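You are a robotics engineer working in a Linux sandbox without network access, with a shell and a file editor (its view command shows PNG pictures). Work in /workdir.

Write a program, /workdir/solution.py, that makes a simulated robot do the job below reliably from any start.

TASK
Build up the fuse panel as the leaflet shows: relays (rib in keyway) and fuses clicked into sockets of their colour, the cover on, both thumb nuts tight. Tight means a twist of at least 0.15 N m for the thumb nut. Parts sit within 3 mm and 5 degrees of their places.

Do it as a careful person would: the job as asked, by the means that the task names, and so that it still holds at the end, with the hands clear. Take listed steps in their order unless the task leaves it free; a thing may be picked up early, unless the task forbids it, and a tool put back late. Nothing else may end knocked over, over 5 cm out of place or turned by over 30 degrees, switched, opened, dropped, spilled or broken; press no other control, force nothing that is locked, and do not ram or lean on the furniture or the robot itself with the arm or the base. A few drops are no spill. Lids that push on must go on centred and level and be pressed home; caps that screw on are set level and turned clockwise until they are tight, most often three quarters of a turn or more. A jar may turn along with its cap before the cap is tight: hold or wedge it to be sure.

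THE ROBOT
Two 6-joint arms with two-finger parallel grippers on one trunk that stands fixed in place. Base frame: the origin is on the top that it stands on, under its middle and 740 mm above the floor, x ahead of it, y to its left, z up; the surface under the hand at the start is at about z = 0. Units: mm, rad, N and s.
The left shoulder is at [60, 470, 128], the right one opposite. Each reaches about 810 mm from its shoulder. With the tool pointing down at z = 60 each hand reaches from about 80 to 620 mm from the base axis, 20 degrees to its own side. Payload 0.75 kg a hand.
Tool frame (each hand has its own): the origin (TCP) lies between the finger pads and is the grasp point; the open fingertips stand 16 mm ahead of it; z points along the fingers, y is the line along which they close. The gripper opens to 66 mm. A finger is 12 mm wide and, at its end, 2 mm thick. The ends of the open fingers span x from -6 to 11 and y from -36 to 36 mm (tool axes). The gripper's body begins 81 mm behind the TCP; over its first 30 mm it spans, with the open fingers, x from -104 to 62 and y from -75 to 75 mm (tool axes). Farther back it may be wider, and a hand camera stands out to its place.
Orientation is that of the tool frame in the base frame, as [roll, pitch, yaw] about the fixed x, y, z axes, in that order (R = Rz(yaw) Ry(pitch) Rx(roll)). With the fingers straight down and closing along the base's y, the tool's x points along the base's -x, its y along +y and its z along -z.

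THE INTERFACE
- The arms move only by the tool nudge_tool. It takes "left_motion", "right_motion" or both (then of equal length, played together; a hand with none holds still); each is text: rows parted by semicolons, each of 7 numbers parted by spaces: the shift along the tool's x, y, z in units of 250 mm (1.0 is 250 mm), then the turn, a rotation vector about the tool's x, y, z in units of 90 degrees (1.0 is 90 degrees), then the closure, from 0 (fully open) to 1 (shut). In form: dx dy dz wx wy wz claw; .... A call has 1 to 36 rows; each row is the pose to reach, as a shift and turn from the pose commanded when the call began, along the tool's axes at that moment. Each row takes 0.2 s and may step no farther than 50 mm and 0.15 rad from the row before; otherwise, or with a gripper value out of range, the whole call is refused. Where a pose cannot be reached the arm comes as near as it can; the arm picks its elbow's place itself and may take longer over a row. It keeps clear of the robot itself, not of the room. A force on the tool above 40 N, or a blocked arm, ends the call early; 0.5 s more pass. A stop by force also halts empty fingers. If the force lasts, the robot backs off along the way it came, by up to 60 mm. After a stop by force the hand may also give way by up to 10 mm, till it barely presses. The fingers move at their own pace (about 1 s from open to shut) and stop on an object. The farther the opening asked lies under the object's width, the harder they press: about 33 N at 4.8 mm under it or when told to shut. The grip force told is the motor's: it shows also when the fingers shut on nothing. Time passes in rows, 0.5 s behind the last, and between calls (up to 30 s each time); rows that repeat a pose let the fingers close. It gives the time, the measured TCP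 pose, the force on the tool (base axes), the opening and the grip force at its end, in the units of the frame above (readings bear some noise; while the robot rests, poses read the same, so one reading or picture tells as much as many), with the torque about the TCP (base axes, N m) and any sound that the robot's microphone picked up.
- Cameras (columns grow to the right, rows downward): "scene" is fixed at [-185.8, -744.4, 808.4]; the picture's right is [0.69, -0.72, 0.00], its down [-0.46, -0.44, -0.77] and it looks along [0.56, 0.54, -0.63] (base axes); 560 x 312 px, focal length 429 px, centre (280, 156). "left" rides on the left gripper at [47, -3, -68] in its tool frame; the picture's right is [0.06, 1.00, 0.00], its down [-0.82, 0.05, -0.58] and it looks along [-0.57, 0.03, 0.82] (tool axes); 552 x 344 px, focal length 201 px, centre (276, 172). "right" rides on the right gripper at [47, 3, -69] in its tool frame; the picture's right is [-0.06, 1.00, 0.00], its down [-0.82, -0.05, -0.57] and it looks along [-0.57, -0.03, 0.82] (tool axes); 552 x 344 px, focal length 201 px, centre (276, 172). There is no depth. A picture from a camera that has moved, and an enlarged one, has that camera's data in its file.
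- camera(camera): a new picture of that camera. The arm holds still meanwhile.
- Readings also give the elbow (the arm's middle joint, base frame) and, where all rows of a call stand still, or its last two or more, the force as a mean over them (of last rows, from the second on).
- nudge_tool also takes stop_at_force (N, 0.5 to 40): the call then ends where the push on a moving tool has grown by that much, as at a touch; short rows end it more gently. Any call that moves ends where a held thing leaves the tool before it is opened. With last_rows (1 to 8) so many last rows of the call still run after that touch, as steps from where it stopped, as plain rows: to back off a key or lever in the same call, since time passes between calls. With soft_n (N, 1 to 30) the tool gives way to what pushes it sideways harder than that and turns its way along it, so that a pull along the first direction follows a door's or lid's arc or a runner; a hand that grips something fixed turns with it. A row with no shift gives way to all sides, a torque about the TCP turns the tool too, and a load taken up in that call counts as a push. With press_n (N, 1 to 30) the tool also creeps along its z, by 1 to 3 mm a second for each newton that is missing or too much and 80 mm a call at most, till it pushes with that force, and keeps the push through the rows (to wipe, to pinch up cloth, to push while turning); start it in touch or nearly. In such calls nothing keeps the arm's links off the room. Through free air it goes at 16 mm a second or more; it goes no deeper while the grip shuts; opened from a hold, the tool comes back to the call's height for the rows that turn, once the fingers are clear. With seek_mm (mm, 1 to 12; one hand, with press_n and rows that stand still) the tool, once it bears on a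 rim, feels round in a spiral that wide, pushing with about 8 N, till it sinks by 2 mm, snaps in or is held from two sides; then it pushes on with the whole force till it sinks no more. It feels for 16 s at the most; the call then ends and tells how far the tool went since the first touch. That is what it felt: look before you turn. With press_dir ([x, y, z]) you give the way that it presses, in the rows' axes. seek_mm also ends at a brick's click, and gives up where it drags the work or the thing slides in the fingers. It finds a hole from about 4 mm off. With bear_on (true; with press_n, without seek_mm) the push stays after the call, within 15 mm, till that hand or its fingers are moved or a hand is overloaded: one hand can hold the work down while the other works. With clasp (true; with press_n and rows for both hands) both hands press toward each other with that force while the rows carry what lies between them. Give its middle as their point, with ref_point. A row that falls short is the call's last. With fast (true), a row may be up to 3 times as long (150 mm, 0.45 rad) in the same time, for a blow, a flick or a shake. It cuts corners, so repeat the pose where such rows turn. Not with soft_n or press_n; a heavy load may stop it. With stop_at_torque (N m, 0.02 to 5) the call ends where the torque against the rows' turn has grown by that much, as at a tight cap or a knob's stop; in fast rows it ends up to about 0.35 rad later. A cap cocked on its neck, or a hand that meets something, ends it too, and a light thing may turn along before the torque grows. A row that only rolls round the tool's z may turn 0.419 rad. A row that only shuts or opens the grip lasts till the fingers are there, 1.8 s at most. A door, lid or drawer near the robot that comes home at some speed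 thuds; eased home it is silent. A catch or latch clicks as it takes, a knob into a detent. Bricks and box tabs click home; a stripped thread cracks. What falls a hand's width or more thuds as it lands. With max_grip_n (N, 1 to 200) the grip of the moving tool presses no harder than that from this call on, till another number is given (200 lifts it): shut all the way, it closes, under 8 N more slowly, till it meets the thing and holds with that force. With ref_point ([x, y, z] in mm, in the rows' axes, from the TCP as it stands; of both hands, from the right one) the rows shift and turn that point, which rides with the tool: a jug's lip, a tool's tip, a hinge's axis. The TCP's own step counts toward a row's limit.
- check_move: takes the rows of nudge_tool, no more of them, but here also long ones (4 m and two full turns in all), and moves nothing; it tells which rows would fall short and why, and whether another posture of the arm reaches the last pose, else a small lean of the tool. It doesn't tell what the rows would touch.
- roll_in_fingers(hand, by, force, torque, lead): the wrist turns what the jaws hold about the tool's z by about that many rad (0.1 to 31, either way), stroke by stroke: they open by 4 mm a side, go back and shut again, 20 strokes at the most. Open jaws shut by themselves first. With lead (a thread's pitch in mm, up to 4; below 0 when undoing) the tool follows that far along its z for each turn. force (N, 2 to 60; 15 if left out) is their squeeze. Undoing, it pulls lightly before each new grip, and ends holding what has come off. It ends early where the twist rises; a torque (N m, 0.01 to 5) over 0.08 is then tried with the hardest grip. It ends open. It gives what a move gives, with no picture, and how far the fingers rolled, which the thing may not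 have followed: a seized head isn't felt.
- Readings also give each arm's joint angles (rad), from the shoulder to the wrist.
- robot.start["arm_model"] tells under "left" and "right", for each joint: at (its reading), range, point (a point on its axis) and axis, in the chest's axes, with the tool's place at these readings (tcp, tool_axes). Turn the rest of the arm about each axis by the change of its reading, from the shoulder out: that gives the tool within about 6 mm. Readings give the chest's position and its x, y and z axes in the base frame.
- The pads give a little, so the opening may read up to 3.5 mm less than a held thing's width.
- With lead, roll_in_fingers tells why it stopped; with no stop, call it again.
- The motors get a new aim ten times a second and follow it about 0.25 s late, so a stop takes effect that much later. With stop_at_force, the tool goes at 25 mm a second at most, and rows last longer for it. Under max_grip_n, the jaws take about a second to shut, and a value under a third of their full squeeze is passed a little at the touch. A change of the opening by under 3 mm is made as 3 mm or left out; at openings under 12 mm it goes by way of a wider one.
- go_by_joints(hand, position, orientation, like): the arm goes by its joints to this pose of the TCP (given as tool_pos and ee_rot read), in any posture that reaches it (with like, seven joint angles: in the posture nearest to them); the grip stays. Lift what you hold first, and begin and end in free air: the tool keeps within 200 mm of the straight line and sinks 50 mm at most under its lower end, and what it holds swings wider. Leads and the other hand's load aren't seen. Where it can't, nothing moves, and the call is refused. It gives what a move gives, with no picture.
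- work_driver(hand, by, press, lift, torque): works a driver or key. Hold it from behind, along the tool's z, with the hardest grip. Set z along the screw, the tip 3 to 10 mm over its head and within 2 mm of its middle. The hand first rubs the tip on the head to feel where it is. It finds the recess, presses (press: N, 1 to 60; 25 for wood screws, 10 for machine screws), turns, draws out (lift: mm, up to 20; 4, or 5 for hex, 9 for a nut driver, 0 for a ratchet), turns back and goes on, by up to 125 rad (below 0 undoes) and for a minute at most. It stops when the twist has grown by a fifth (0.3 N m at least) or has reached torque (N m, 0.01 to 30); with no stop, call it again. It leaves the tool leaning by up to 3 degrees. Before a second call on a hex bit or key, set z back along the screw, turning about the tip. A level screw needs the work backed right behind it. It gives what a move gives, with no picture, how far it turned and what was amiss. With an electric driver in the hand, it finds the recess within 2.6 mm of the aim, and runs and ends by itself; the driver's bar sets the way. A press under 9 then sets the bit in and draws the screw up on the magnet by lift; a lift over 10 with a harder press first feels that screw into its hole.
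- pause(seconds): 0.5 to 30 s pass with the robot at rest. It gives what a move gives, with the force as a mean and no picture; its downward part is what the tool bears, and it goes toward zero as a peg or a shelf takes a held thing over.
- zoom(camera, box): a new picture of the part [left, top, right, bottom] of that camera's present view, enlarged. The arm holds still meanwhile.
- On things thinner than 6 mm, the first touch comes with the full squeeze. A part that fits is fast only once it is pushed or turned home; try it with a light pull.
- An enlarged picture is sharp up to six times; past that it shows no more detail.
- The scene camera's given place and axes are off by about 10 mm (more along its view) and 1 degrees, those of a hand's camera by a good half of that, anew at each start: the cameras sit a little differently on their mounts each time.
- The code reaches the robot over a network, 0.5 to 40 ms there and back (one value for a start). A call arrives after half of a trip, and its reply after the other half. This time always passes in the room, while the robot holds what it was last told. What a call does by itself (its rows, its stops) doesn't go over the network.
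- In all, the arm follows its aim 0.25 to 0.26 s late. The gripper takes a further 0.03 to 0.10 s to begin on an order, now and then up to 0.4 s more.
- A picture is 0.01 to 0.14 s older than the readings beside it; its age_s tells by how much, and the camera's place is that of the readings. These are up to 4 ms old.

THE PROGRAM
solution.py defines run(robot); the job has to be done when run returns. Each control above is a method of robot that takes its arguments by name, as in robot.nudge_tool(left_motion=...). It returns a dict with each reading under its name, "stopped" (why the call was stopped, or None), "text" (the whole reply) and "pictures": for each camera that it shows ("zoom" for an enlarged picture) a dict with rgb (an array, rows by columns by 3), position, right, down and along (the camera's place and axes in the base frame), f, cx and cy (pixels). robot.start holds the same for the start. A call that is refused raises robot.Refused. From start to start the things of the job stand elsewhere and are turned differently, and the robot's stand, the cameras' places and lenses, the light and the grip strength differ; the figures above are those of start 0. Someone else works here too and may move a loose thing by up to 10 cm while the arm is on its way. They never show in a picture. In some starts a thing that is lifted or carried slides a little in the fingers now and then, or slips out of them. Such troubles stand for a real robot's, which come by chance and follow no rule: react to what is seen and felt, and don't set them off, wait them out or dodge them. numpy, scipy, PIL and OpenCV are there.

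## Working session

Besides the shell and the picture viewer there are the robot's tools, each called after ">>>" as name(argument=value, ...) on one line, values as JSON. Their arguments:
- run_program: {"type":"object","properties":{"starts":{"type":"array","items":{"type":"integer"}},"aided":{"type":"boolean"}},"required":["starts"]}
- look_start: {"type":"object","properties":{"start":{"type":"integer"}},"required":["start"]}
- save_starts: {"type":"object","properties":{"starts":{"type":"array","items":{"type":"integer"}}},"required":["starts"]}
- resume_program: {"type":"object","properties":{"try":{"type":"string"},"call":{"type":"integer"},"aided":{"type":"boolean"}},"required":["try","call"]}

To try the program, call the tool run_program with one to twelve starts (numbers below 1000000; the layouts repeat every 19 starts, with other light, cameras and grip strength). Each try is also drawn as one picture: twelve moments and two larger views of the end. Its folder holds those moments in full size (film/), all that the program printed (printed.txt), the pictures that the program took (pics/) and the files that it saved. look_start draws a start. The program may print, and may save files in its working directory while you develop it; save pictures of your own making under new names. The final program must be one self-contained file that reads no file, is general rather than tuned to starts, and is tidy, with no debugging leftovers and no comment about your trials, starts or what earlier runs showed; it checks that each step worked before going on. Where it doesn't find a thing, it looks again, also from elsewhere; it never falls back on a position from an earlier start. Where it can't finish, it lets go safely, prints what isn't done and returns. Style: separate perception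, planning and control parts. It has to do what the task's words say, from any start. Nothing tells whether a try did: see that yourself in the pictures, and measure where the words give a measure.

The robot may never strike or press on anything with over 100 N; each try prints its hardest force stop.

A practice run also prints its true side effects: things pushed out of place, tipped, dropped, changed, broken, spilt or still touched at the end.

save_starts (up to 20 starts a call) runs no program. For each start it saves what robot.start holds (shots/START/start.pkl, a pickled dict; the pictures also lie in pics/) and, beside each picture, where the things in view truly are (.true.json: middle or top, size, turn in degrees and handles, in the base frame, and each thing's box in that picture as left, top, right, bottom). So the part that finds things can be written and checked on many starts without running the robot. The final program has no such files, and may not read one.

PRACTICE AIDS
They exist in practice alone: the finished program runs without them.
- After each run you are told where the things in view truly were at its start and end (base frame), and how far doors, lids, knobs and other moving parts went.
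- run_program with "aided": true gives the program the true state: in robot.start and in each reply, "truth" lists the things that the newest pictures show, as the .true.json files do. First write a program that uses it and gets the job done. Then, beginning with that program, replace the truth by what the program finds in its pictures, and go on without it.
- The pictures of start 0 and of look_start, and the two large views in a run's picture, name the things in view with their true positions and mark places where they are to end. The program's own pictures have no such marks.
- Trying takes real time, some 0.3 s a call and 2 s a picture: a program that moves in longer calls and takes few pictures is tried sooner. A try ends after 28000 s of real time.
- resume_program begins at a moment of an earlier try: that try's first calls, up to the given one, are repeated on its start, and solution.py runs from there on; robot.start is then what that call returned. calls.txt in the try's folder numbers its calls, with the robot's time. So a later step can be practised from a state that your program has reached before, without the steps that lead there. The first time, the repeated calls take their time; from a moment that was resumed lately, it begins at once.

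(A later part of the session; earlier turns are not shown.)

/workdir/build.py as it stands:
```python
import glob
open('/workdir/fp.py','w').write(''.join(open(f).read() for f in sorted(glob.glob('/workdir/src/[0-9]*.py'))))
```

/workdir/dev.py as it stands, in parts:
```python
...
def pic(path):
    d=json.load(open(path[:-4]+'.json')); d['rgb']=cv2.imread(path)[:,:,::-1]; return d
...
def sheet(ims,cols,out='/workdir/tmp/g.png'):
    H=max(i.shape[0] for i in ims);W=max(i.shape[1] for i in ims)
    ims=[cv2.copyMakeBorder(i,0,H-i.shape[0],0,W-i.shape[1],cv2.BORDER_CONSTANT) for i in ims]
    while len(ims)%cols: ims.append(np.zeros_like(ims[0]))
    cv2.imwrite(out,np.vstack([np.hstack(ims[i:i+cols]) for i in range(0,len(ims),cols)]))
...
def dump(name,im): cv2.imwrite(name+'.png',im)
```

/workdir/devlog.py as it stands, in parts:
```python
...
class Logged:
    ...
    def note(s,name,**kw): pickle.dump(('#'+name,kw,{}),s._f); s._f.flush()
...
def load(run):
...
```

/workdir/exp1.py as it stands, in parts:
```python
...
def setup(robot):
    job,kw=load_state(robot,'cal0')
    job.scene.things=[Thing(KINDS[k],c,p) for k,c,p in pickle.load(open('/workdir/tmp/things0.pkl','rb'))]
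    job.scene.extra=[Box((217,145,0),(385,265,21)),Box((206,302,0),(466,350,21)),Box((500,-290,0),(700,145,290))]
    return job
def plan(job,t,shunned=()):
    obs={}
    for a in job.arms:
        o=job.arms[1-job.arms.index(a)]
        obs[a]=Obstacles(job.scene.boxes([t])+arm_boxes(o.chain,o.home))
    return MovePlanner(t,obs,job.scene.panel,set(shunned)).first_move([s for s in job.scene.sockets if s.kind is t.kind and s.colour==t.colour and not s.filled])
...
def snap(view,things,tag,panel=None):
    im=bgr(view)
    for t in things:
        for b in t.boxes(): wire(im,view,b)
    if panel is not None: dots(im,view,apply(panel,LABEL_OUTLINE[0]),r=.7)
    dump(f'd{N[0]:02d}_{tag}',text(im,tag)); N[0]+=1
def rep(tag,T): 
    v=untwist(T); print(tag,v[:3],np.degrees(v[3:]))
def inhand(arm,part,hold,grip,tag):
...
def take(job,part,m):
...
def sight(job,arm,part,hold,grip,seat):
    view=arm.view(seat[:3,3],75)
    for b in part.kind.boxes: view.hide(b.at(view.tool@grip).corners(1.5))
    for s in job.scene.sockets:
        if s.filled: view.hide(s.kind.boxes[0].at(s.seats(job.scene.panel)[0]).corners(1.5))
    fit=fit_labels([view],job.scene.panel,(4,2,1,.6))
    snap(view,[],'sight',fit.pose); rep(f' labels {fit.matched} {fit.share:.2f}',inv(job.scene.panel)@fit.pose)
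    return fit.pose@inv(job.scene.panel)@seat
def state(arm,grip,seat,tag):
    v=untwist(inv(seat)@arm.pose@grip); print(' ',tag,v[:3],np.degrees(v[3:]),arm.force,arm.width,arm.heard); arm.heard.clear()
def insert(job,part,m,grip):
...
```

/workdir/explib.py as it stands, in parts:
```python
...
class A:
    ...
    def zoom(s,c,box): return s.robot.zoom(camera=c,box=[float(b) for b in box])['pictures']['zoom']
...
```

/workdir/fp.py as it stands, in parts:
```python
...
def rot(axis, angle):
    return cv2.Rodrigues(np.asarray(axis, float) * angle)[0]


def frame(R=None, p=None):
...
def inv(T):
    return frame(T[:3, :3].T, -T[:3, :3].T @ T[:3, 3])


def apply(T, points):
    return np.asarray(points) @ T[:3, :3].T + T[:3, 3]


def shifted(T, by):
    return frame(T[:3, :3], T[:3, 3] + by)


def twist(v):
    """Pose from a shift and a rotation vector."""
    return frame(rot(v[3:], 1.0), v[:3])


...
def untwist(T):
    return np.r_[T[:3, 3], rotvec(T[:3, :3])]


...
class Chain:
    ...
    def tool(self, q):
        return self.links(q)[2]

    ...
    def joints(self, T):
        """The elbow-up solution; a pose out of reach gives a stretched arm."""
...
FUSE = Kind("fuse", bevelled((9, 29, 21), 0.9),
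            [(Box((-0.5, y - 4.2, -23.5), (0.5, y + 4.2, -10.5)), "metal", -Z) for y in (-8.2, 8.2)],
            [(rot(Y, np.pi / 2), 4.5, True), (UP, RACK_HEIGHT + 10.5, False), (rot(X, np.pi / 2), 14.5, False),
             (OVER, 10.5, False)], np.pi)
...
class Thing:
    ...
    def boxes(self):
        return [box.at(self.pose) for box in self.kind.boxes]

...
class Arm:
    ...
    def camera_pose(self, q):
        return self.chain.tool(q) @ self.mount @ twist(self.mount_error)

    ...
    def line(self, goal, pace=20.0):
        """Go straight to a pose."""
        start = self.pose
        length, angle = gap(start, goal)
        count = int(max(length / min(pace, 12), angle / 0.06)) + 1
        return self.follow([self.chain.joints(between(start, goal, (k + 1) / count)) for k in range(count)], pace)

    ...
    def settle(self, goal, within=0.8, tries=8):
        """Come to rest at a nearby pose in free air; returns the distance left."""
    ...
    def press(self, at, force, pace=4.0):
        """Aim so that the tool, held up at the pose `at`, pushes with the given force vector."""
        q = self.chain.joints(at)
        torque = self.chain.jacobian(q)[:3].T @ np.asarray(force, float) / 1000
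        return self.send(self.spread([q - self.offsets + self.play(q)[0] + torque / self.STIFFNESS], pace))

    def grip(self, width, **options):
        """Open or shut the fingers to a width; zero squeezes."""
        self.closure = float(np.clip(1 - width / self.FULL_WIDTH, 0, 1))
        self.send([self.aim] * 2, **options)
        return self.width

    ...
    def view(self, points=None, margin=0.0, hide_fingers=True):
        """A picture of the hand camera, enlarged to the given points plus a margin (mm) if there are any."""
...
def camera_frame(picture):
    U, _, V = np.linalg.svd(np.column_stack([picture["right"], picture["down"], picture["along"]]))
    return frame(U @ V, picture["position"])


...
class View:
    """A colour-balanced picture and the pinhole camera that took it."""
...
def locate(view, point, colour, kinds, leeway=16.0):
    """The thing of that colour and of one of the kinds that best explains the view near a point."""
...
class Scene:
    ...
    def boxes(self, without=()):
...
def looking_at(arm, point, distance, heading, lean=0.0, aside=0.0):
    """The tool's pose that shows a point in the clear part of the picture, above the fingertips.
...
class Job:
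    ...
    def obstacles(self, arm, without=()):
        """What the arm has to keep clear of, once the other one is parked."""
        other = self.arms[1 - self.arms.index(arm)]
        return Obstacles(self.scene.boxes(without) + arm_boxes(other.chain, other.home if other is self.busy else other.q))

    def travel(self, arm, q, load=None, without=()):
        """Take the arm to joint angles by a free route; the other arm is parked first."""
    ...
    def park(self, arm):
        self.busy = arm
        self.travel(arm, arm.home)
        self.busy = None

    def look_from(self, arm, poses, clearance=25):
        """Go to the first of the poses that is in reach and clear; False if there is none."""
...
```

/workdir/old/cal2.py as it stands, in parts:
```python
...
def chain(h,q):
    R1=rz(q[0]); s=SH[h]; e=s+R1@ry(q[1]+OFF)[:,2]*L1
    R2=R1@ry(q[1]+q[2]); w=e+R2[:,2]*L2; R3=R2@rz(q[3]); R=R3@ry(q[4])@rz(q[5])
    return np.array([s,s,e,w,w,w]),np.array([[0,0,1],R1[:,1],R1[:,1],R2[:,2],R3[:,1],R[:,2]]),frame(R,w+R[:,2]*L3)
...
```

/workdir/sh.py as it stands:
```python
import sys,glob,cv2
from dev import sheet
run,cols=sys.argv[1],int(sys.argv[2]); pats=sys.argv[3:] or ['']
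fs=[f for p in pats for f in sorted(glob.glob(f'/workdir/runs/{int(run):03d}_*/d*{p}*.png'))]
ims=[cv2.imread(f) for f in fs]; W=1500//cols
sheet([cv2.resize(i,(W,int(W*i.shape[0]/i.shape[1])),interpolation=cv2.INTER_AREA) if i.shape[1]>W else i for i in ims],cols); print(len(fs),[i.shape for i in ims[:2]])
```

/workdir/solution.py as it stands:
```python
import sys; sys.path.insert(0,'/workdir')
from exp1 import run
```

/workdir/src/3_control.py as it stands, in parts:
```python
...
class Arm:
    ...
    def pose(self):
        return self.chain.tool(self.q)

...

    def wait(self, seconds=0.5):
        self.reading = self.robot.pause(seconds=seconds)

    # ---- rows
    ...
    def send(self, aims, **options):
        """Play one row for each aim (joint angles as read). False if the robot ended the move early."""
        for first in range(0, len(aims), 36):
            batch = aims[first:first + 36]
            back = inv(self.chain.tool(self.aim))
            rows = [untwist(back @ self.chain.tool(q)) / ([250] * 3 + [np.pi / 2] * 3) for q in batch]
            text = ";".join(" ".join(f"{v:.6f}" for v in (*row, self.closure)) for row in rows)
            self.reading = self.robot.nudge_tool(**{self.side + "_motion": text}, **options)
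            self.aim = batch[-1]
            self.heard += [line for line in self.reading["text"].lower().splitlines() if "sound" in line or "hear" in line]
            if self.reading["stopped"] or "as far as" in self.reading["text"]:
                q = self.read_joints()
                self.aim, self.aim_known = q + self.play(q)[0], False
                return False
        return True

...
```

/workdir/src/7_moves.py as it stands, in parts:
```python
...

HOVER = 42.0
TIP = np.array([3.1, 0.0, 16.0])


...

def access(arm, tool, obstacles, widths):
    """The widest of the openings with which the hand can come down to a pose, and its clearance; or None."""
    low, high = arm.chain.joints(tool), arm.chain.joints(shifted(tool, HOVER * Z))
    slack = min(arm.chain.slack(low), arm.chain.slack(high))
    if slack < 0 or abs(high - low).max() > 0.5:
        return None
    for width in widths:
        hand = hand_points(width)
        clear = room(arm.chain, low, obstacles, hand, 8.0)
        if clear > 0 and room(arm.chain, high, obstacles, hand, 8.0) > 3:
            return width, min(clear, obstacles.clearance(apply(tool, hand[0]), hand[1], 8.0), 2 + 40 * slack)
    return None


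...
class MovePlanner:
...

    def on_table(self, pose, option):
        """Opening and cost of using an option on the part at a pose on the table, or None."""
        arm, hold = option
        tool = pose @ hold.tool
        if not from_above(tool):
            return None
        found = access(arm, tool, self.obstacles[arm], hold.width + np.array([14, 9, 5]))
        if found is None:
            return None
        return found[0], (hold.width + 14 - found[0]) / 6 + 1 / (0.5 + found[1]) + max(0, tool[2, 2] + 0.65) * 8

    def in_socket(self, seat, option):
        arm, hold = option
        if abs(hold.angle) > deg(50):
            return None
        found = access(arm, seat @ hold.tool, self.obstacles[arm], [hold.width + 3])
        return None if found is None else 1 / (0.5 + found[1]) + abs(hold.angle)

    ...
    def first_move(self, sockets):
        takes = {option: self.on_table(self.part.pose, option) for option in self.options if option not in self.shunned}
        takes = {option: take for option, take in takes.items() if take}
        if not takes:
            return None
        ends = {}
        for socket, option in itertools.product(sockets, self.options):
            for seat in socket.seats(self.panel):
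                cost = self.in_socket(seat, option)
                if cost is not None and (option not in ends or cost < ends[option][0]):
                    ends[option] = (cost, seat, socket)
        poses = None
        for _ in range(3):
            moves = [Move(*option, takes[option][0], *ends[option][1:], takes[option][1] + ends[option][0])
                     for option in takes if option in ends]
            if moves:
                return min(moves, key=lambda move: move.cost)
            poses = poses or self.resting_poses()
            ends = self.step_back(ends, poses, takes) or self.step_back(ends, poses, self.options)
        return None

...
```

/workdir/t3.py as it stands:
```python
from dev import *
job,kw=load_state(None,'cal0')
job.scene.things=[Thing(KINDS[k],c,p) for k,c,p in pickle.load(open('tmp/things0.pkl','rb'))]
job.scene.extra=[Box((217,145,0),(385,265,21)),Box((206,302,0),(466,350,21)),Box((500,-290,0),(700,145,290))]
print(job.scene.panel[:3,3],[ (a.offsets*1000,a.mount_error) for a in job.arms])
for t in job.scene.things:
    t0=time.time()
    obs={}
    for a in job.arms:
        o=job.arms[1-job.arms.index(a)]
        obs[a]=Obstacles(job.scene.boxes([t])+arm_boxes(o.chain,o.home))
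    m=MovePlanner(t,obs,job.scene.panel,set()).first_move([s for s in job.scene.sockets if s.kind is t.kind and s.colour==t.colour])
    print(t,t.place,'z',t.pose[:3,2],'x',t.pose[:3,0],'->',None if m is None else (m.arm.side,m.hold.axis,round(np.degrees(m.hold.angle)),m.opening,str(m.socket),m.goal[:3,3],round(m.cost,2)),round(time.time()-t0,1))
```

```bash
cd /workdir; head -48 runs/015_start0/printed.txt | grep -v "^left\|^right\|^chest"; python3 sh.py 15 4
```

```text
red fuse left 41.0 red fuse in row 2, place 4
 hover score 0.83 [-0.07 -0.79  0.49] [-0.29  0.13  0.  ]
 left 0.6495830529835753 [ 0.8 -0.6 -0.7]
 width 27.7 29.0 32.4
 tool moved [ 0.12 -0.33  0.28] [-0.09 -0.15  0.04]
 width 27.7
 inhand share 0.84 agree 0.32 vs hold [-0.37 -0.01  0.12] [ 0.22 -0.54  0.07]
 inhand share 0.85 agree 0.66 vs hold [-0.37 -0.06  0.12] [-0.32  0.72 -0.2 ]
 labels 174 0.90 [-0.3  -0.49  0.03] [ 0.34 -0.33  0.26]
  settled [ 0.25  0.08 19.14] [-0.09  0.02  0.15] [ 1.3 -3.8  0.3] 27.7 []
  h15 [-0.08  0.11 13.56] [0.   0.15 0.1 ] [-0.1  0.5  0.3] 27.7 []
  h11 [-0.26 -0.32 11.35] [0.01 0.19 0.03] [-0.9  0.4  2.9] 27.7 []
  h7 [-0.45 -0.29  9.98] [ 0.05 -0.04 -0.13] [-1.7  0.6  7. ] 27.7 []
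  h3 [-0.17 -0.09  9.55] [ 0.12 -0.2  -0.14] [-4.4  5.5  9.9] 27.7 []
  h0 [ 0.2  -0.16  8.64] [ 0.   -0.39 -0.2 ] [-2.1  2.9  8.5] 27.7 []
  F6 [ 0.06 -0.18  7.08] [-0.11 -0.28 -0.26] [-0.2 -2.   7.8] 27.7 []
  F12 [0.34 0.12 6.34] [-0.12 -0.11 -0.21] [-1.  -0.9 11.2] 27.7 []
  F18 [0.33 0.06 4.65] [-0.01 -0.08 -0.22] [-1.   5.2 17.6] 27.7 []
  F24 [ 0.4  -0.11  4.6 ] [-0.16 -0.08 -0.05] [-1.3  2.2 26.5] 27.7 []
  F30 [0.05 0.35 2.52] [-0.24 -0.03 -0.14] [-0.3  4.8 29. ] 27.7 []
time_s: 130.0
 inhand share 0.82 agree 0.70 vs hold [-0.1  -0.04  0.19] [-1.27  2.69 -0.15]
  end [0.33 0.36 2.59] [-1.2   1.94 -0.09] [-0.3  4.8 29. ] 27.7 []
blue fuse left -90.0 None
 hover score 0.92 [-0.   -0.62  0.35] [-0.23  0.01  0.04]
 left 0.35275129591105386 [-0.6  1.2 -3.5]
 width 27.7 29.0 32.6
 tool moved [ 0.24 -0.7  -0.23] [ 0.04  0.15 -0.05]
 width 27.7
13 [(344, 552, 3), (344, 552, 3)]
```

View /workdir/tmp/g.png

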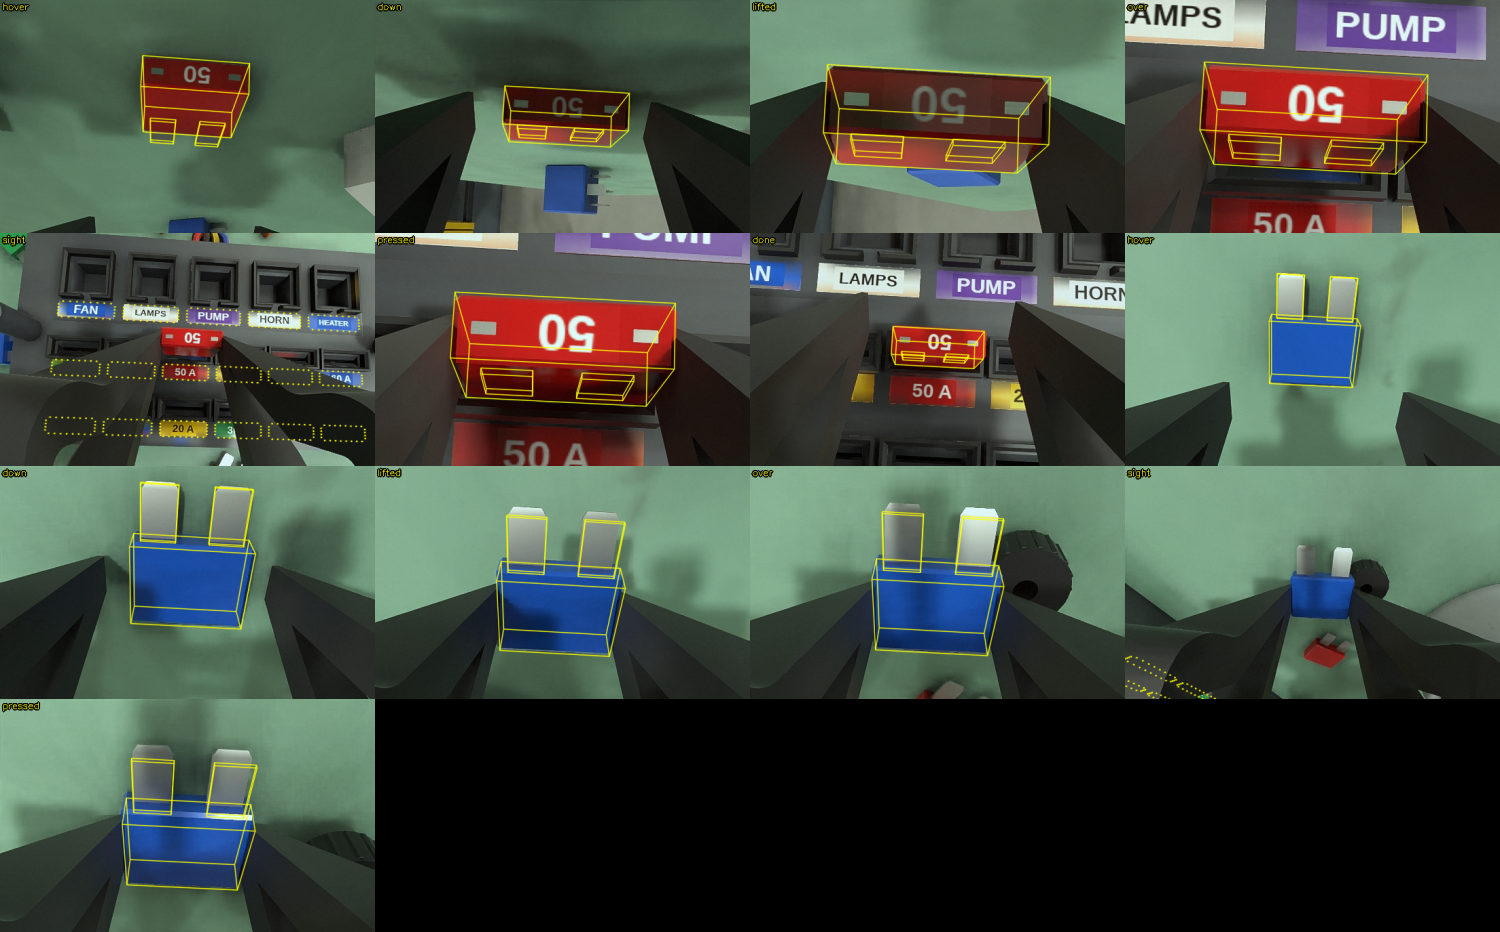

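```bash
cd /workdir; sed -n 98,116p runs/015_start0/calls.txt | cut -c1-220; python3 - <<'E'
import json,glob
d=json.load(open(sorted(glob.glob('/workdir/shots/0/pics/*.true.json'))[0]))
for t in (d if isinstance(d,list) else d.get('things',d))[:16:3]: print(t)
E
```

```text
98 120.1 s nudge_tool
99 120.8 s nudge_tool
100 121.8 s nudge_tool
101 122.5 s nudge_tool
102 123.2 s nudge_tool
103 123.9 s nudge_tool
104 124.6 s nudge_tool
105 125.6 s nudge_tool
106 126.7 s nudge_tool
107 127.8 s nudge_tool
108 128.9 s nudge_tool
109 130.0 s nudge_tool
110 130.0 s zoom
111 133.0 s nudge_tool
112 134.1 s nudge_tool
113 135.6 s nudge_tool
114 135.6 s zoom
115 145.5 s nudge_tool
116 146.7 s nudge_tool
{'name': 'panel cover', 'centre': [345.0, -480.0, 29.0], 'size': [280.0, 158.0, 57.0], 'yaw': 135.0, 'tilt': 0, 'foot_top_z': [0.0, 57.0]}
{'name': 'purple relay', 'centre': [432.0, 435.0, 14.0], 'size': [28.0, 31.0, 36.0], 'yaw': 84.0, 'tilt': 90, 'foot_top_z': [0.0, 28.0], 'box': [437, 136, 471, 159]}
{'name': 'yellow blade fuse', 'centre': [421.0, 130.0, 5.0], 'size': [29.0, 9.0, 34.0], 'yaw': 63.0, 'tilt': 90, 'foot_top_z': [0.0, 9.0], 'box': [265, 115, 289, 140]}
{'name': 'orange blade fuse', 'centre': [402.0, -1.0, 5.0], 'size': [29.0, 9.0, 34.0], 'yaw': -36.0, 'tilt': 90, 'foot_top_z': [0.0, 9.0], 'box': [178, 94, 207, 122]}
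{'name': 'blue blade fuse', 'centre': [268.0, 113.0, 9.0], 'size': [29.0, 9.0, 34.0], 'yaw': -178.0, 'tilt': 106, 'foot_top_z': [0.0, 18.0], 'box': [259, 0, 289, 20]}
{'name': 'red blade fuse', 'centre': [108.0, -37.0, 5.0], 'size': [29.0, 9.0, 34.0], 'yaw': 121.0, 'tilt': 90, 'foot_top_z': [0.0, 9.0]}
```

```bash
cd /workdir; cat > exp2.py <<'E'
from exp1 import *
import exp1
class Spy:
    def __init__(s,r): s.r=r; s.start=r.start; s.seen=set()
    def __getattr__(s,n):
        f=getattr(s.r,n)
        def g(**k):
            o=f(**k)
            for l in o.get('text','').splitlines():
                if not l.startswith(('left','right','chest','time_s')) and n not in('zoom','camera'): print('   TEXT',n,l[:200])
            for key in o:
                if key not in s.seen and key not in s.start: print('   KEY',key,str(o[key])[:60]); s.seen.add(key)
            return o
        return g
def run(robot):
    robot=Spy(robot)
    job=setup(robot); T=list(job.scene.things); part=T[4]
    m=plan(job,part); arm=m.arm
    g=take(job,part,m); insert(job,part,m,g)
    seat=part.pose
    # press home with shut fingertips
    R=rot(Z,np.pi/2*0)@DOWN
    top=apply(seat,[0,0,10.5])
    at=lambda h: frame(R,top+h*Z-R@TIP)
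    job.travel(arm,arm.chain.joints(at(30))); arm.grip(0)
    arm.line(at(9)); arm.settle(at(8))
    def st(tag): print(tag,apply(arm.pose,TIP)-top,arm.force)
    st('above')
    for h in (5,2): arm.line(at(h),8); st(h)
    for F in (5,10,15,20,25,30,35,5,0):
        h=(apply(arm.pose,TIP)-top)[2]; arm.press(at(h),-F*Z); st(f'F{F}')
    arm.line(at(30)); arm.grip(66)
    for lean,head in ((30,0),(30,90),(-25,0)):
        if job.look_from(arm,[looking_at(arm,top,120,deg(-head),deg(lean))],10):
            v=arm.view(top,30); snap(v,[part],'side'); pickle.dump(v,open(f'side{lean}_{head}.pkl','wb'))
E
sed -i 's/exp1/exp2/' solution.py
```

```text
(no output)
```

>>> resume_program(try="013_start0", call=79)

```text
start 0: the program ran to its end; ended at 160 s after 53 calls; force stops 0; side effects: none; picture: runs/016_start0/film.png
truly, at the start (base frame, mm): panel cover middle [345.0, -480.0, 29.0], turned 135.0 degrees; blue relay middle [440.0, 61.0, 14.0], turned -157.0 degrees; white relay middle [333.0, 409.0, 14.0], turned -95.0 degrees; purple relay middle [432.0, 435.0, 14.0], turned 84.0 degrees; white relay middle [546.0, 190.0, 14.0], turned -4.0 degrees; blue relay middle [569.0, 351.0, 14.0], turned 121.0 degrees; yellow blade fuse middle [421.0, 130.0, 5.0], turned 63.0 degrees; red blade fuse middle [489.0, 251.0, 5.0], turned -48.0 degrees; yellow blade fuse middle [168.0, -71.0, 5.0], turned -118.0 degrees; orange blade fuse middle [402.0, -1.0, 5.0], turned -36.0 degrees; blue blade fuse middle [124.0, 177.0, 5.0], turned 108.0 degrees; orange blade fuse middle [407.0, -103.0, 5.0], turned -48.0 degrees; blue blade fuse middle [268.0, 113.0, 9.0], turned -178.0 degrees; yellow blade fuse middle [162.0, 84.0, 5.0], turned 104.0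 degrees; green blade fuse middle [162.0, 301.0, 5.0], turned 10.0 degrees; red blade fuse middle [108.0, -37.0, 5.0], turned 121.0 degrees
truly, at the end (base frame, mm): panel cover middle [345.0, -480.0, 29.0], turned 135.0 degrees; blue relay middle [440.0, 61.0, 14.0], turned -157.0 degrees; white relay middle [333.0, 409.0, 14.0], turned -95.0 degrees; white relay middle [546.0, 190.0, 14.0], turned -4.0 degrees; blue relay middle [569.0, 351.0, 14.0], turned 121.0 degrees; green blade fuse middle [462.0, -21.0, 5.0], turned -45.0 degrees; yellow blade fuse middle [421.0, 130.0, 5.0], turned 63.0 degrees; red blade fuse middle [264.0, -32.0, 38.0], turned 90.0 degrees; yellow blade fuse middle [168.0, -71.0, 5.0], turned -118.0 degrees; orange blade fuse middle [402.0, -1.0, 5.0], turned -36.0 degrees; blue blade fuse middle [124.0, 177.0, 5.0], turned 108.0 degrees; blue blade fuse middle [268.0, 113.0, 9.0], turned -178.0 degrees; yellow blade fuse middle [162.0, 84.0, 5.0], turned 104.0 degrees; green blade fuse middle [162.0, 301.0, 5.0], turned 10.0 degrees; red blade fuse middle [108.0, -37.0, 5.0], turned 121.0 degrees; green blade fuse middle [360.0, 112.0, 5.0], turned 138.0 degrees
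2 -0.53]
   KEY 1.38 times; it has an f, cx and cy of its own 
 labels 164 0.88 [-0.19 -0.31 -0.09] [ 0.36 -0.41  0.21]
  settled [-0.08 -0.21 19.16] [0.07 0.01 0.02] [-0.2  5.1  0.2] 27.7 []
  h15 [-0.01 -0.52 14.93] [-0.25 -0.05 -0.01] [ 0.3  0.  -0.3] 27.7 []
  h11 [ 0.02 -0.22 11.51] [ 0.13 -0.08 -0.09] [-0.9  1.4  3.7] 27.7 []
  h7 [ 0.12 -0.57 10.91] [ 0.12 -0.16 -0.1 ] [-2.2  2.3  6.5] 27.7 []
  h3 [-0.12 -0.37 10.31] [ 0.11 -0.4  -0.14] [-3.7  4.1 10.4] 27.7 []
  h0 [-0.17 -0.26  7.88] [-0.14 -0.5  -0.24] [-4.1  4.4 11.3] 27.7 []
  F6 [-0.18 -0.23  7.88] [-0.1  -0.5  -0.34] [-1.4  0.9  8.2] 27.7 []
  F12 [-0.03  0.04  7.22] [-0.09 -0.17 -0.18] [-0.4  0.4 12.5] 27.7 []
  F18 [-0.1  -0.05  5.71] [ 0.01 -0.16 -0.16] [ 1.  -1.  17.7] 27.7 []
  F24 [ 0.09 -0.02  5.09] [ 0.02 -0.16 -0.14] [-1.9  1.1 26.8] 27.7 []
  F30 [-0.13  0.46  2.8 ] [-0.33 -0.04  0.01] [-1.4  2.1 32.6] 27.9 []
time_s: 126.6
left_tool_pos: [259.2, -18.3, 55.9]
left_ee_rot: [-3.093, -0.695, 0.007]
left_wrist_force: [-1.4, 2.1, 32.6]
left_ft_torque: [0.01, -0.4, 0.06]
left_width: 27.9
left_grasp_force: 32.9
left_joint angles: [1.428, 0.654, 0.0, 1.332, -0.75, 1.22, -1.396]
left_elbow: [93.2, 243.1, 329.9]
right_tool_pos: [268.9, -538.3, 332.8]
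right_ee_rot: [-3.081, 0.27, 2.833]
right_wrist_force: [0.8, 0.0, 0.1]
right_ft_torque: [0.01, -0.02, -0.02]
right_width: 66.0
right_grasp_force: 0.0
right_joint angles: [-0.244, -0.569, 0.0, 1.756, -0.08, 1.688, 0.052]
right_elbow: [-48.0, -442.8, 413.0]
left joints allow a turn about the tool's z of: [1.571, -4.363]
chest position: [-0.0, -0.1, 128.0]
chest axes: [[1.0, 0.0, 0.0003], [0.0, 1.0, 0.0], [-0.0003, 0.0, 1.0]]
   KEY 4.80 times; it has an f, cx and cy of its own 
 inhand share 0.91 agree 0.69 vs hold [-0.6  -0.11  0.71] [-1.52  2.34 -0.52]
  end [0.26 0.38 2.92] [-1.77  1.68  0.01] [-1.4  2.1 32.6] 27.9 []
   KEY 2.91 times; it has an f, cx and cy of its own 
above [ 0.01 -0.56  7.52] [ 1.4 -3.4  1.3]
5 [-0.48 -0.85  6.27] [ 0.5 -0.1  1.5]
2 [-0.39 -0.81  2.84] [0.1 0.2 7.1]
F5 [-0.39 -0.81  2.84] [ 0.3 -2.   6.5]
F10 [-0.3  -1.    3.08] [ 2.  -3.7 12. ]
F15 [-0.35 -0.87  3.43] [-0.1 -1.8 15.1]
F20 [-0.41  0.12  2.14] [-0.5  1.9 18.7]
F25 [-0.34  0.2   0.89] [ 1.1 -2.6 24.8]
   TEXT nudge_tool heard: snap
   KEY heard snap
F30 [-0.61 -0.41 -0.  ] [ 1.2 -4.4 27.8]
F35 [-0.68 -0.8  -0.6 ] [ 0.5 -2.7 34.5]
F5 [-0.78 -0.7  -0.44] [0.  0.4 4. ]
F0 [-0.7  -0.29 -0.44] [ 1.5 -3.5  2.5]
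   KEY 3.05 times; it has an f, cx and cy of its own
```

```bash
cd /workdir
cat >> dev.py <<'E'
def asview(job,path,side,width=66):
    p=pic(path); arm=job.arms[side=='right']
    read=arm.chain.joints(camera_frame(p)@inv(arm.mount))
    v=View(p,arm.camera_pose(read+arm.offsets),arm.gains); v.read,v.tool,v.width=read,arm.chain.tool(read+arm.offsets),width
    return v
E
ls runs/015_start0/pics | tail -28 | grep png | tr '\n' ' '; python3 - <<'E'
import cv2,glob
from dev import sheet
fs=sorted(glob.glob('runs/015_start0/pics/*zoom.png'))[-6:-3]+sorted(glob.glob('runs/016_start0/d*side.png'))
sheet([cv2.imread(f) for f in fs],3)
E
```

```text
100_zoom.png 105_zoom.png 109_zoom.png 113_zoom.png 114_zoom.png 132_zoom.png 136_zoom.png 140_zoom.png 146_zoom.png 150_zoom.png 153_zoom.png 154_zoom.png 176_zoom.png 
```

View /workdir/tmp/g.png

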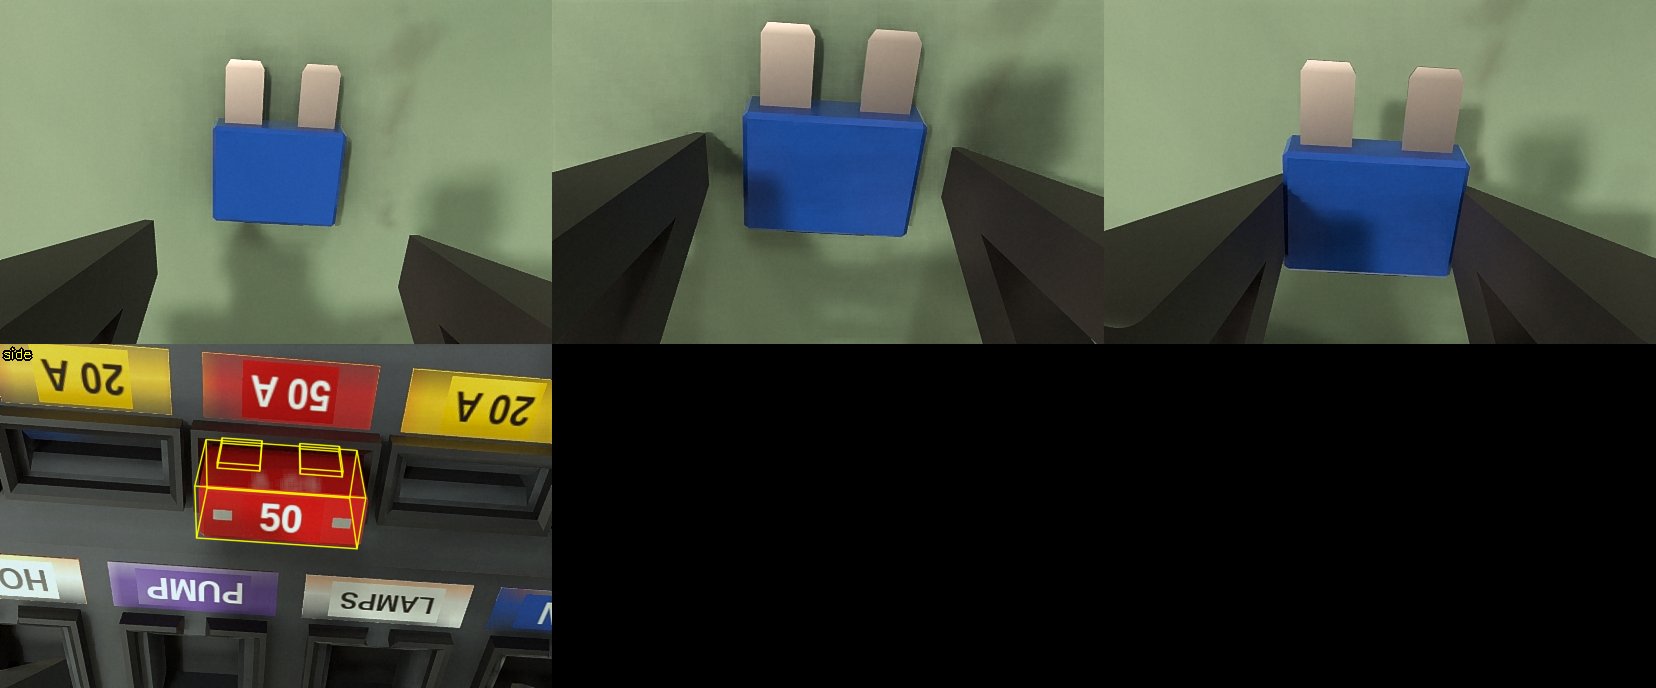

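```bash
cd /workdir; python3 - <<'E'
s=open('src/3_control.py').read()
s=s.replace("""            self.reading = self.robot.nudge_tool(**{self.side + "_motion": text}, **options)
            self.aim = batch[-1]
            self.heard += [line for line in self.reading["text"].lower().splitlines() if "sound" in line or "hear" in line]
""","""            self.note(self.robot.nudge_tool(**{self.side + "_motion": text}, **options))
            self.aim = batch[-1]
""")
s=s.replace("""    def wait(self, seconds=0.5):
        self.reading = self.robot.pause(seconds=seconds)
""","""    def note(self, reply):
        self.reading = reply
        if reply.get("heard"):
            self.heard.append(str(reply["heard"]))

    def wait(self, seconds=0.5):
        self.note(self.robot.pause(seconds=seconds))
""")
open('src/3_control.py','w').write(s)
s=open('src/7_moves.py').read()
s=s.replace("HOVER = 42.0\n","HOVER = 42.0\nSTARTED = 6.0\n")
s=s.replace("def access(arm, tool, obstacles, widths):","def access(arm, tool, obstacles, widths, ease=0.0):")
s=s.replace("if slack < 0 or abs(high","if slack < ease or abs(high")
s=s.replace("def on_table(self, pose, option):","def on_table(self, pose, option, ease=0.2):")
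s=s.replace("hold.width + np.array([14, 9, 5]))","hold.width + np.array([14, 9, 5]), ease)")
s=s.replace("self.on_table(self.part.pose, option) for","self.on_table(self.part.pose, option, 0.0) for")
s=s.replace("access(arm, seat @ hold.tool, self.obstacles[arm], [hold.width + 3])","access(arm, shifted(seat, STARTED * Z) @ hold.tool, self.obstacles[arm], [hold.width + 3], 0.1)")
open('src/7_moves.py','w').write(s)
E
python3 build.py; python3 t3.py | cut -c1-20,90-
cat > exp3.py <<'E'
from exp1 import *
from exp2 import Spy
def lay(job,part,m,grip):
    arm=m.arm; tool=m.goal@inv(grip)
    job.travel(arm,arm.chain.joints(shifted(tool,HOVER*Z)),load=part.kind.boxes[0].at(grip),without=[part])
    arm.line(shifted(tool,8*Z)); arm.settle(shifted(tool,6*Z),1.5); arm.line(tool,8); print(' laid',untwist(inv(tool)@arm.pose)[:3],arm.force)
    arm.grip(m.hold.width+10); arm.line(shifted(tool,HOVER*Z))
    view=arm.view(m.goal[:3,3],40); seen=locate(view,m.goal[:3,3],part.colour,[part.kind]); snap(view,[seen],'laid'); rep(f' laid {seen.score:.2f}',inv(m.goal)@seen.pose)
    if part.kind is FUSE and seen.pose[:3,0]@m.goal[:3,0]<0: seen.pose=seen.pose@frame(rot(Z,np.pi))
    part.pose=seen.pose
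def insert(job,part,m,grip,off=np.zeros(6)):
    arm=m.arm; seat=m.goal
    job.travel(arm,arm.chain.joints(shifted(seat,HOVER*Z)@inv(grip)),load=part.kind.boxes[0].at(grip),without=[part])
    arm.line(shifted(seat,24*Z)@inv(grip))
    grip=inhand(arm,part,m.hold,grip,'over')
    seat=sight(job,arm,part,m.hold,grip,m.goal)
    at=lambda h: shifted(seat@twist(off),h*Z)@inv(grip)
    arm.line(at(20)); arm.settle(at(19),.5); state(arm,grip,seat,'settled')
    for h in (15,11,7,3):
        arm.line(at(h),10); state(arm,grip,seat,f'h{h}')
    for F in (10,15,20):
        h=(inv(seat)@arm.pose@grip)[2,3]
        if h<STARTED: break
        arm.press(at(h),-F*Z); state(arm,grip,seat,f'F{F}')
    arm.press(arm.pose,0*Z); arm.grip(m.hold.width+4)
    R=arm.pose[:3,:3]; top=apply(seat,[0,0,part.kind.size[2]/2])
    tip=np.array([8.2 if R[2,0]<0 else -2,0,16])
    at=lambda h: frame(R,top+h*Z-R@tip)
    arm.line(shifted(arm.pose,22*Z)); snap(arm.view(top,30),[Thing(part.kind,'',seat)],'released'); arm.grip(0)
    def st(tag): print(' ',tag,apply(arm.pose,tip)-top,arm.force,arm.heard)
    arm.line(at(13)); arm.settle(at(12)); st('above'); arm.line(at(4),8); st('on')
    for F in (10,18,24,30,35,38):
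        h=(apply(arm.pose,tip)-top)[2]; arm.press(at(h),-F*Z); st(f'F{F}')
        if arm.heard: break
    arm.heard.clear(); arm.press(arm.pose,0*Z); arm.line(at(30)); arm.grip(45)
    part.pose=seat; m.socket.filled=True; job.scene.things.remove(part)
    snap(arm.view(seat[:3,3],40),[part],'done')
def do(job,part):
    for _ in range(3):
        m=plan(job,part); print(part,m.arm.side,m.hold.axis,np.degrees(m.hold.angle),m.socket,m.goal[:3,3])
        g=take(job,part,m)
        if m.socket: return insert(job,part,m,g)
        lay(job,part,m,inv(m.hold.tool))
def run(robot):
    job=setup(Spy(robot)); T=list(job.scene.things)
    for i in (0,2): do(job,T[i])
    job.park(job.busy)
E
sed -i 's/if key not in s.seen and key not in s.start:/if 0:/' exp2.py; sed -i 's/exp2/exp3/' solution.py
```

```text
[279.37 -48.95  34. -2.1 ,  2.7 ,  0.2 ,  0.01, -0.  , -0.  ])), (array([-36.64,  -1.66,  -5.81,  80.22,   9.34, -50.26]), array([-0.35,  5.75, -3.57,  0.01,  0.01,  0.  ]))]
purple relay [437.93', array([1., 0., 0.]), -110, 45.0, 'None', array([  90., -110.,   14.]), 0.91) 2.1
white relay [339.14 , array([1., 0., 0.]), -110, 45.0, 'None', array([  90., -110.,   14.]), 0.91) 2.1
blue relay [580.02 3 array([1., 0., 0.]), -110, 45.0, 'None', array([  90., -110.,   14.]), 0.91) 2.4
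green fuse [169.66 2([0., 1., 0.]), -90, 43.0, 'None', array([  90. , -110. ,    4.5]), 1.64) 2.3
red fuse [490.62 246-0., -1., -0.]), 41, 43.0, 'red fuse in row 2, place 4', array([269.16, -30.34,  44.5 ]), 1.23) 0.2
blue fuse [135.76 18., -1., -0.]), 47, 43.0, 'blue fuse in row 3, place 5', array([231.43,   7.04,  44.5 ]), 1.32) 0.2
yellow fuse [431.96 y([-0., -1., -0.]), 90, 43.0, 'None', array([  90. , -110. ,    4.5]), 1.52) 2.2
blue fuse [273.76 12[-0., -1., -0.]), 90, 43.0, 'None', array([  90. , -110. ,    4.5]), 1.52) 2.1
yellow fuse [173.7  [-0., -1., -0.]), 90, 43.0, 'None', array([ 130. , -150. ,    4.5]), 1.52) 2.4
blue relay [448.57  , array([1., 0., 0.]), -135, 45.0, 'None', array([  90., -110.,   14.]), 1.21) 2.3
orange fuse [403.7  [-0., -1., -0.]), 90, 43.0, 'None', array([ 130. , -150. ,    4.5]), 1.39) 2.1
green fuse [463.46 -
yellow fuse [166.82 ay([0., 1., 0.]), -90, 43.0, 'None', array([ 130. , -110. ,    4.5]), 1.52) 2.4
orange fuse [ 407.23array([-0., -1., -0.]), 70, 43.0, 'None', array([ 130. , -150. ,    4.5]), 1.7) 2.2
```

>>> resume_program(try="013_start0", call=79)

```text
start 0: the program crashed; ended at 189 s after 74 calls; force stops 2, the hardest at 46 N; side effects: none; picture: runs/017_start0/film.png
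truly, at the start (base frame, mm): panel cover middle [345.0, -480.0, 29.0], turned 135.0 degrees; blue relay middle [440.0, 61.0, 14.0], turned -157.0 degrees; white relay middle [333.0, 409.0, 14.0], turned -95.0 degrees; purple relay middle [432.0, 435.0, 14.0], turned 84.0 degrees; white relay middle [546.0, 190.0, 14.0], turned -4.0 degrees; blue relay middle [569.0, 351.0, 14.0], turned 121.0 degrees; yellow blade fuse middle [421.0, 130.0, 5.0], turned 63.0 degrees; red blade fuse middle [489.0, 251.0, 5.0], turned -48.0 degrees; yellow blade fuse middle [168.0, -71.0, 5.0], turned -118.0 degrees; orange blade fuse middle [402.0, -1.0, 5.0], turned -36.0 degrees; blue blade fuse middle [124.0, 177.0, 5.0], turned 108.0 degrees; orange blade fuse middle [407.0, -103.0, 5.0], turned -48.0 degrees; blue blade fuse middle [268.0, 113.0, 9.0], turned -178.0 degrees; yellow blade fuse middle [162.0, 84.0, 5.0], turned 104.0 degrees; green blade fuse middle [162.0, 301.0, 5.0], turned 10.0 degrees; red blade fuse middle [108.0, -37.0, 5.0], turned 121.0 degrees
truly, at the end (base frame, mm): panel cover middle [345.0, -480.0, 29.0], turned 135.0 degrees; blue relay middle [440.0, 61.0, 14.0], turned -157.0 degrees; white relay middle [333.0, 409.0, 14.0], turned -95.0 degrees; purple relay middle [315.0, -46.0, 49.0], turned -90.0 degrees; white relay middle [546.0, 190.0, 14.0], turned -4.0 degrees; blue relay middle [578.0, 293.0, 14.0], turned 122.0 degrees; green blade fuse middle [462.0, -21.0, 5.0], turned -45.0 degrees; yellow blade fuse middle [421.0, 130.0, 5.0], turned 63.0 degrees; red blade fuse middle [489.0, 251.0, 5.0], turned -48.0 degrees; yellow blade fuse middle [168.0, -71.0, 5.0], turned -118.0 degrees; orange blade fuse middle [402.0, -1.0,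 5.0], turned -36.0 degrees; blue blade fuse middle [124.0, 177.0, 5.0], turned 108.0 degrees; orange blade fuse middle [407.0, -103.0, 5.0], turned -48.0 degrees; blue blade fuse middle [268.0, 113.0, 9.0], turned -178.0 degrees; yellow blade fuse middle [162.0, 84.0, 5.0], turned 104.0 degrees; green blade fuse middle [162.0, 301.0, 5.0], turned 10.0 degrees
3.17   5.99 -12.52] [ 1.35 -3.52 -0.35]
 labels 93 0.62 [-0.05 -0.05  0.49] [-0.21 -0.52 -0.16]
  settled [ 0.    0.36 19.06] [-0.09 -0.21  0.04] [-2.5 -2.8  0.6] 29.7 []
  h15 [-0.26 -0.   14.67] [-0.    0.03 -0.  ] [1.1 0.8 2.4] 29.7 []
  h11 [ 0.41  0.32 10.32] [ 0.03 -0.03  0.18] [0.6 0.9 1.5] 29.7 []
  h7 [-0.5 -0.2  7.1] [-0.02  0.12  0.06] [0.6 0.6 1.8] 29.7 []
  h3 [-0.25 -0.15  4.85] [-0.16  0.07 -0.02] [-0.4 -0.8  2.3] 29.7 []
  above [ 0.59 -0.3  11.73] [2.2 1.7 0.2] []
  on [ 0.65  3.52 11.04] [ 0.5 -0.8  6.9] []
  F10 [-3.71  2.2   9.53] [-1.2  0.5  7.3] []
  F18 [-4.84  0.94  8.71] [-2.9 -2.1 20.7] []
  F24 [-5.97  0.55  8.72] [-3.6 -4.7 26.9] []
  F30 [-7.1  -0.86  7.41] [ -5.2 -10.3  37.1] []
   TEXT nudge_tool stops so far: 1, the hardest at 46 N
   TEXT nudge_tool stopped in row 2 (right hand): the force on the tool passed its limit at 46 N (the readings are from after the stop); the commanded pose is now the measured one
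  F35 [-10.15   0.3    7.78] [-1.4  0.   0.7] []
   TEXT nudge_tool stops so far: 2, the hardest at 46 N
   TEXT nudge_tool stopped in row 14 (right hand): the force on the tool passed its limit at 40 N (the readings are from after the stop); the commanded pose is now the measured one
  F38 [-27.59  -5.11 -18.02] [-1.  -0.3 -2.3] []
   TEXT nudge_tool stops so far: 2, the hardest at 46 N
   TEXT nudge_tool stops so far: 2, the hardest at 46 N
   TEXT nudge_tool stops so far: 2, the hardest at 46 N
blue relay left [1. 0. 0.] -110.0 None [  90. -110.   14.]
   TEXT go_by_joints stops so far: 2, the hardest at 46 N
   TEXT nudge_tool stops so far: 2, the hardest at 46 N
   TEXT nudge_tool stops so far: 2, the hardest at 46 N
   TEXT nudge_tool stops so far: 2, the hardest at 46 N
Traceback (most recent call last):
  File "/workdir/exp3.py", line 46, in run
    for i in (0,2): do(job,T[i])
                    ~~^^^^^^^^^^
  File "/workdir/exp3.py", line 41, in do
    g=take(job,part,m)
  File "/workdir/exp1.py", line 39, in take
    snap(view,[seen],'hover'); rep(f' hover score {seen.score:.2f}',inv(part.pose)@seen.pose)
    ~~~~^^^^^^^^^^^^^^^^^^^^^
  File "/workdir/exp1.py", line 17, in snap
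    for b in t.boxes(): wire(im,view,b)
             ^^^^^^^
AttributeError: 'NoneType' object has no attribute 'boxes'
```

```bash
cd /workdir; head -24 runs/017_start0/printed.txt; python3 sh.py 17 4
```

```text
purple relay left [1. 0. 0.] -110.0 None [  90. -110.   14.]
 hover score 0.64 [ 0.51 -0.06 -0.47] [ 0.02 -0.22 -0.09]
 left 0.6815079424338784 [-0.4 -0.3  2.1]
 width 29.7 31.0 33.3
 tool moved [-0.64 -0.39  0.13] [-0.06 -0.29 -0.31]
 width 29.7
 inhand share 0.62 agree 0.68 vs hold [ 0.02 -0.31 -0.87] [-3.76 -0.16 -0.06]
 laid [0.99 0.06 0.01] [ 1.  -1.1  5.3]
 laid 0.69 [ 0.53 -0.03 -2.05] [-0.04  0.04 -0.14]
purple relay right [-1. -0. -0.] 41.0 purple relay in row 1, place 3 [320.66 -49.37  46.  ]
 hover score 0.77 [-1.94 -0.07  1.51] [-0.06  1.37 -0.1 ]
 left 2.1359511834846003 [ 9.1 -8.8 19.1]
 width 29.7 31.0 33.2
 tool moved [10.94 10.52 -7.27] [-2.05  0.74 -3.  ]
 width 29.7
 inhand share 0.08 agree -0.04 vs hold [ 13.2    3.65 -12.02] [ 1.74 -3.51 -0.39]
 inhand share 0.07 agree -0.05 vs hold [ 13.17   5.99 -12.52] [ 1.35 -3.52 -0.35]
 labels 93 0.62 [-0.05 -0.05  0.49] [-0.21 -0.52 -0.16]
  settled [ 0.    0.36 19.06] [-0.09 -0.21  0.04] [-2.5 -2.8  0.6] 29.7 []
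  h15 [-0.26 -0.   14.67] [-0.    0.03 -0.  ] [1.1 0.8 2.4] 29.7 []
  h11 [ 0.41  0.32 10.32] [ 0.03 -0.03  0.18] [0.6 0.9 1.5] 29.7 []
  h7 [-0.5 -0.2  7.1] [-0.02  0.12  0.06] [0.6 0.6 1.8] 29.7 []
  h3 [-0.25 -0.15  4.85] [-0.16  0.07 -0.02] [-0.4 -0.8  2.3] 29.7 []
  above [ 0.59 -0.3  11.73] [2.2 1.7 0.2] []
11 [(344, 552, 3), (344, 552, 3)]
```

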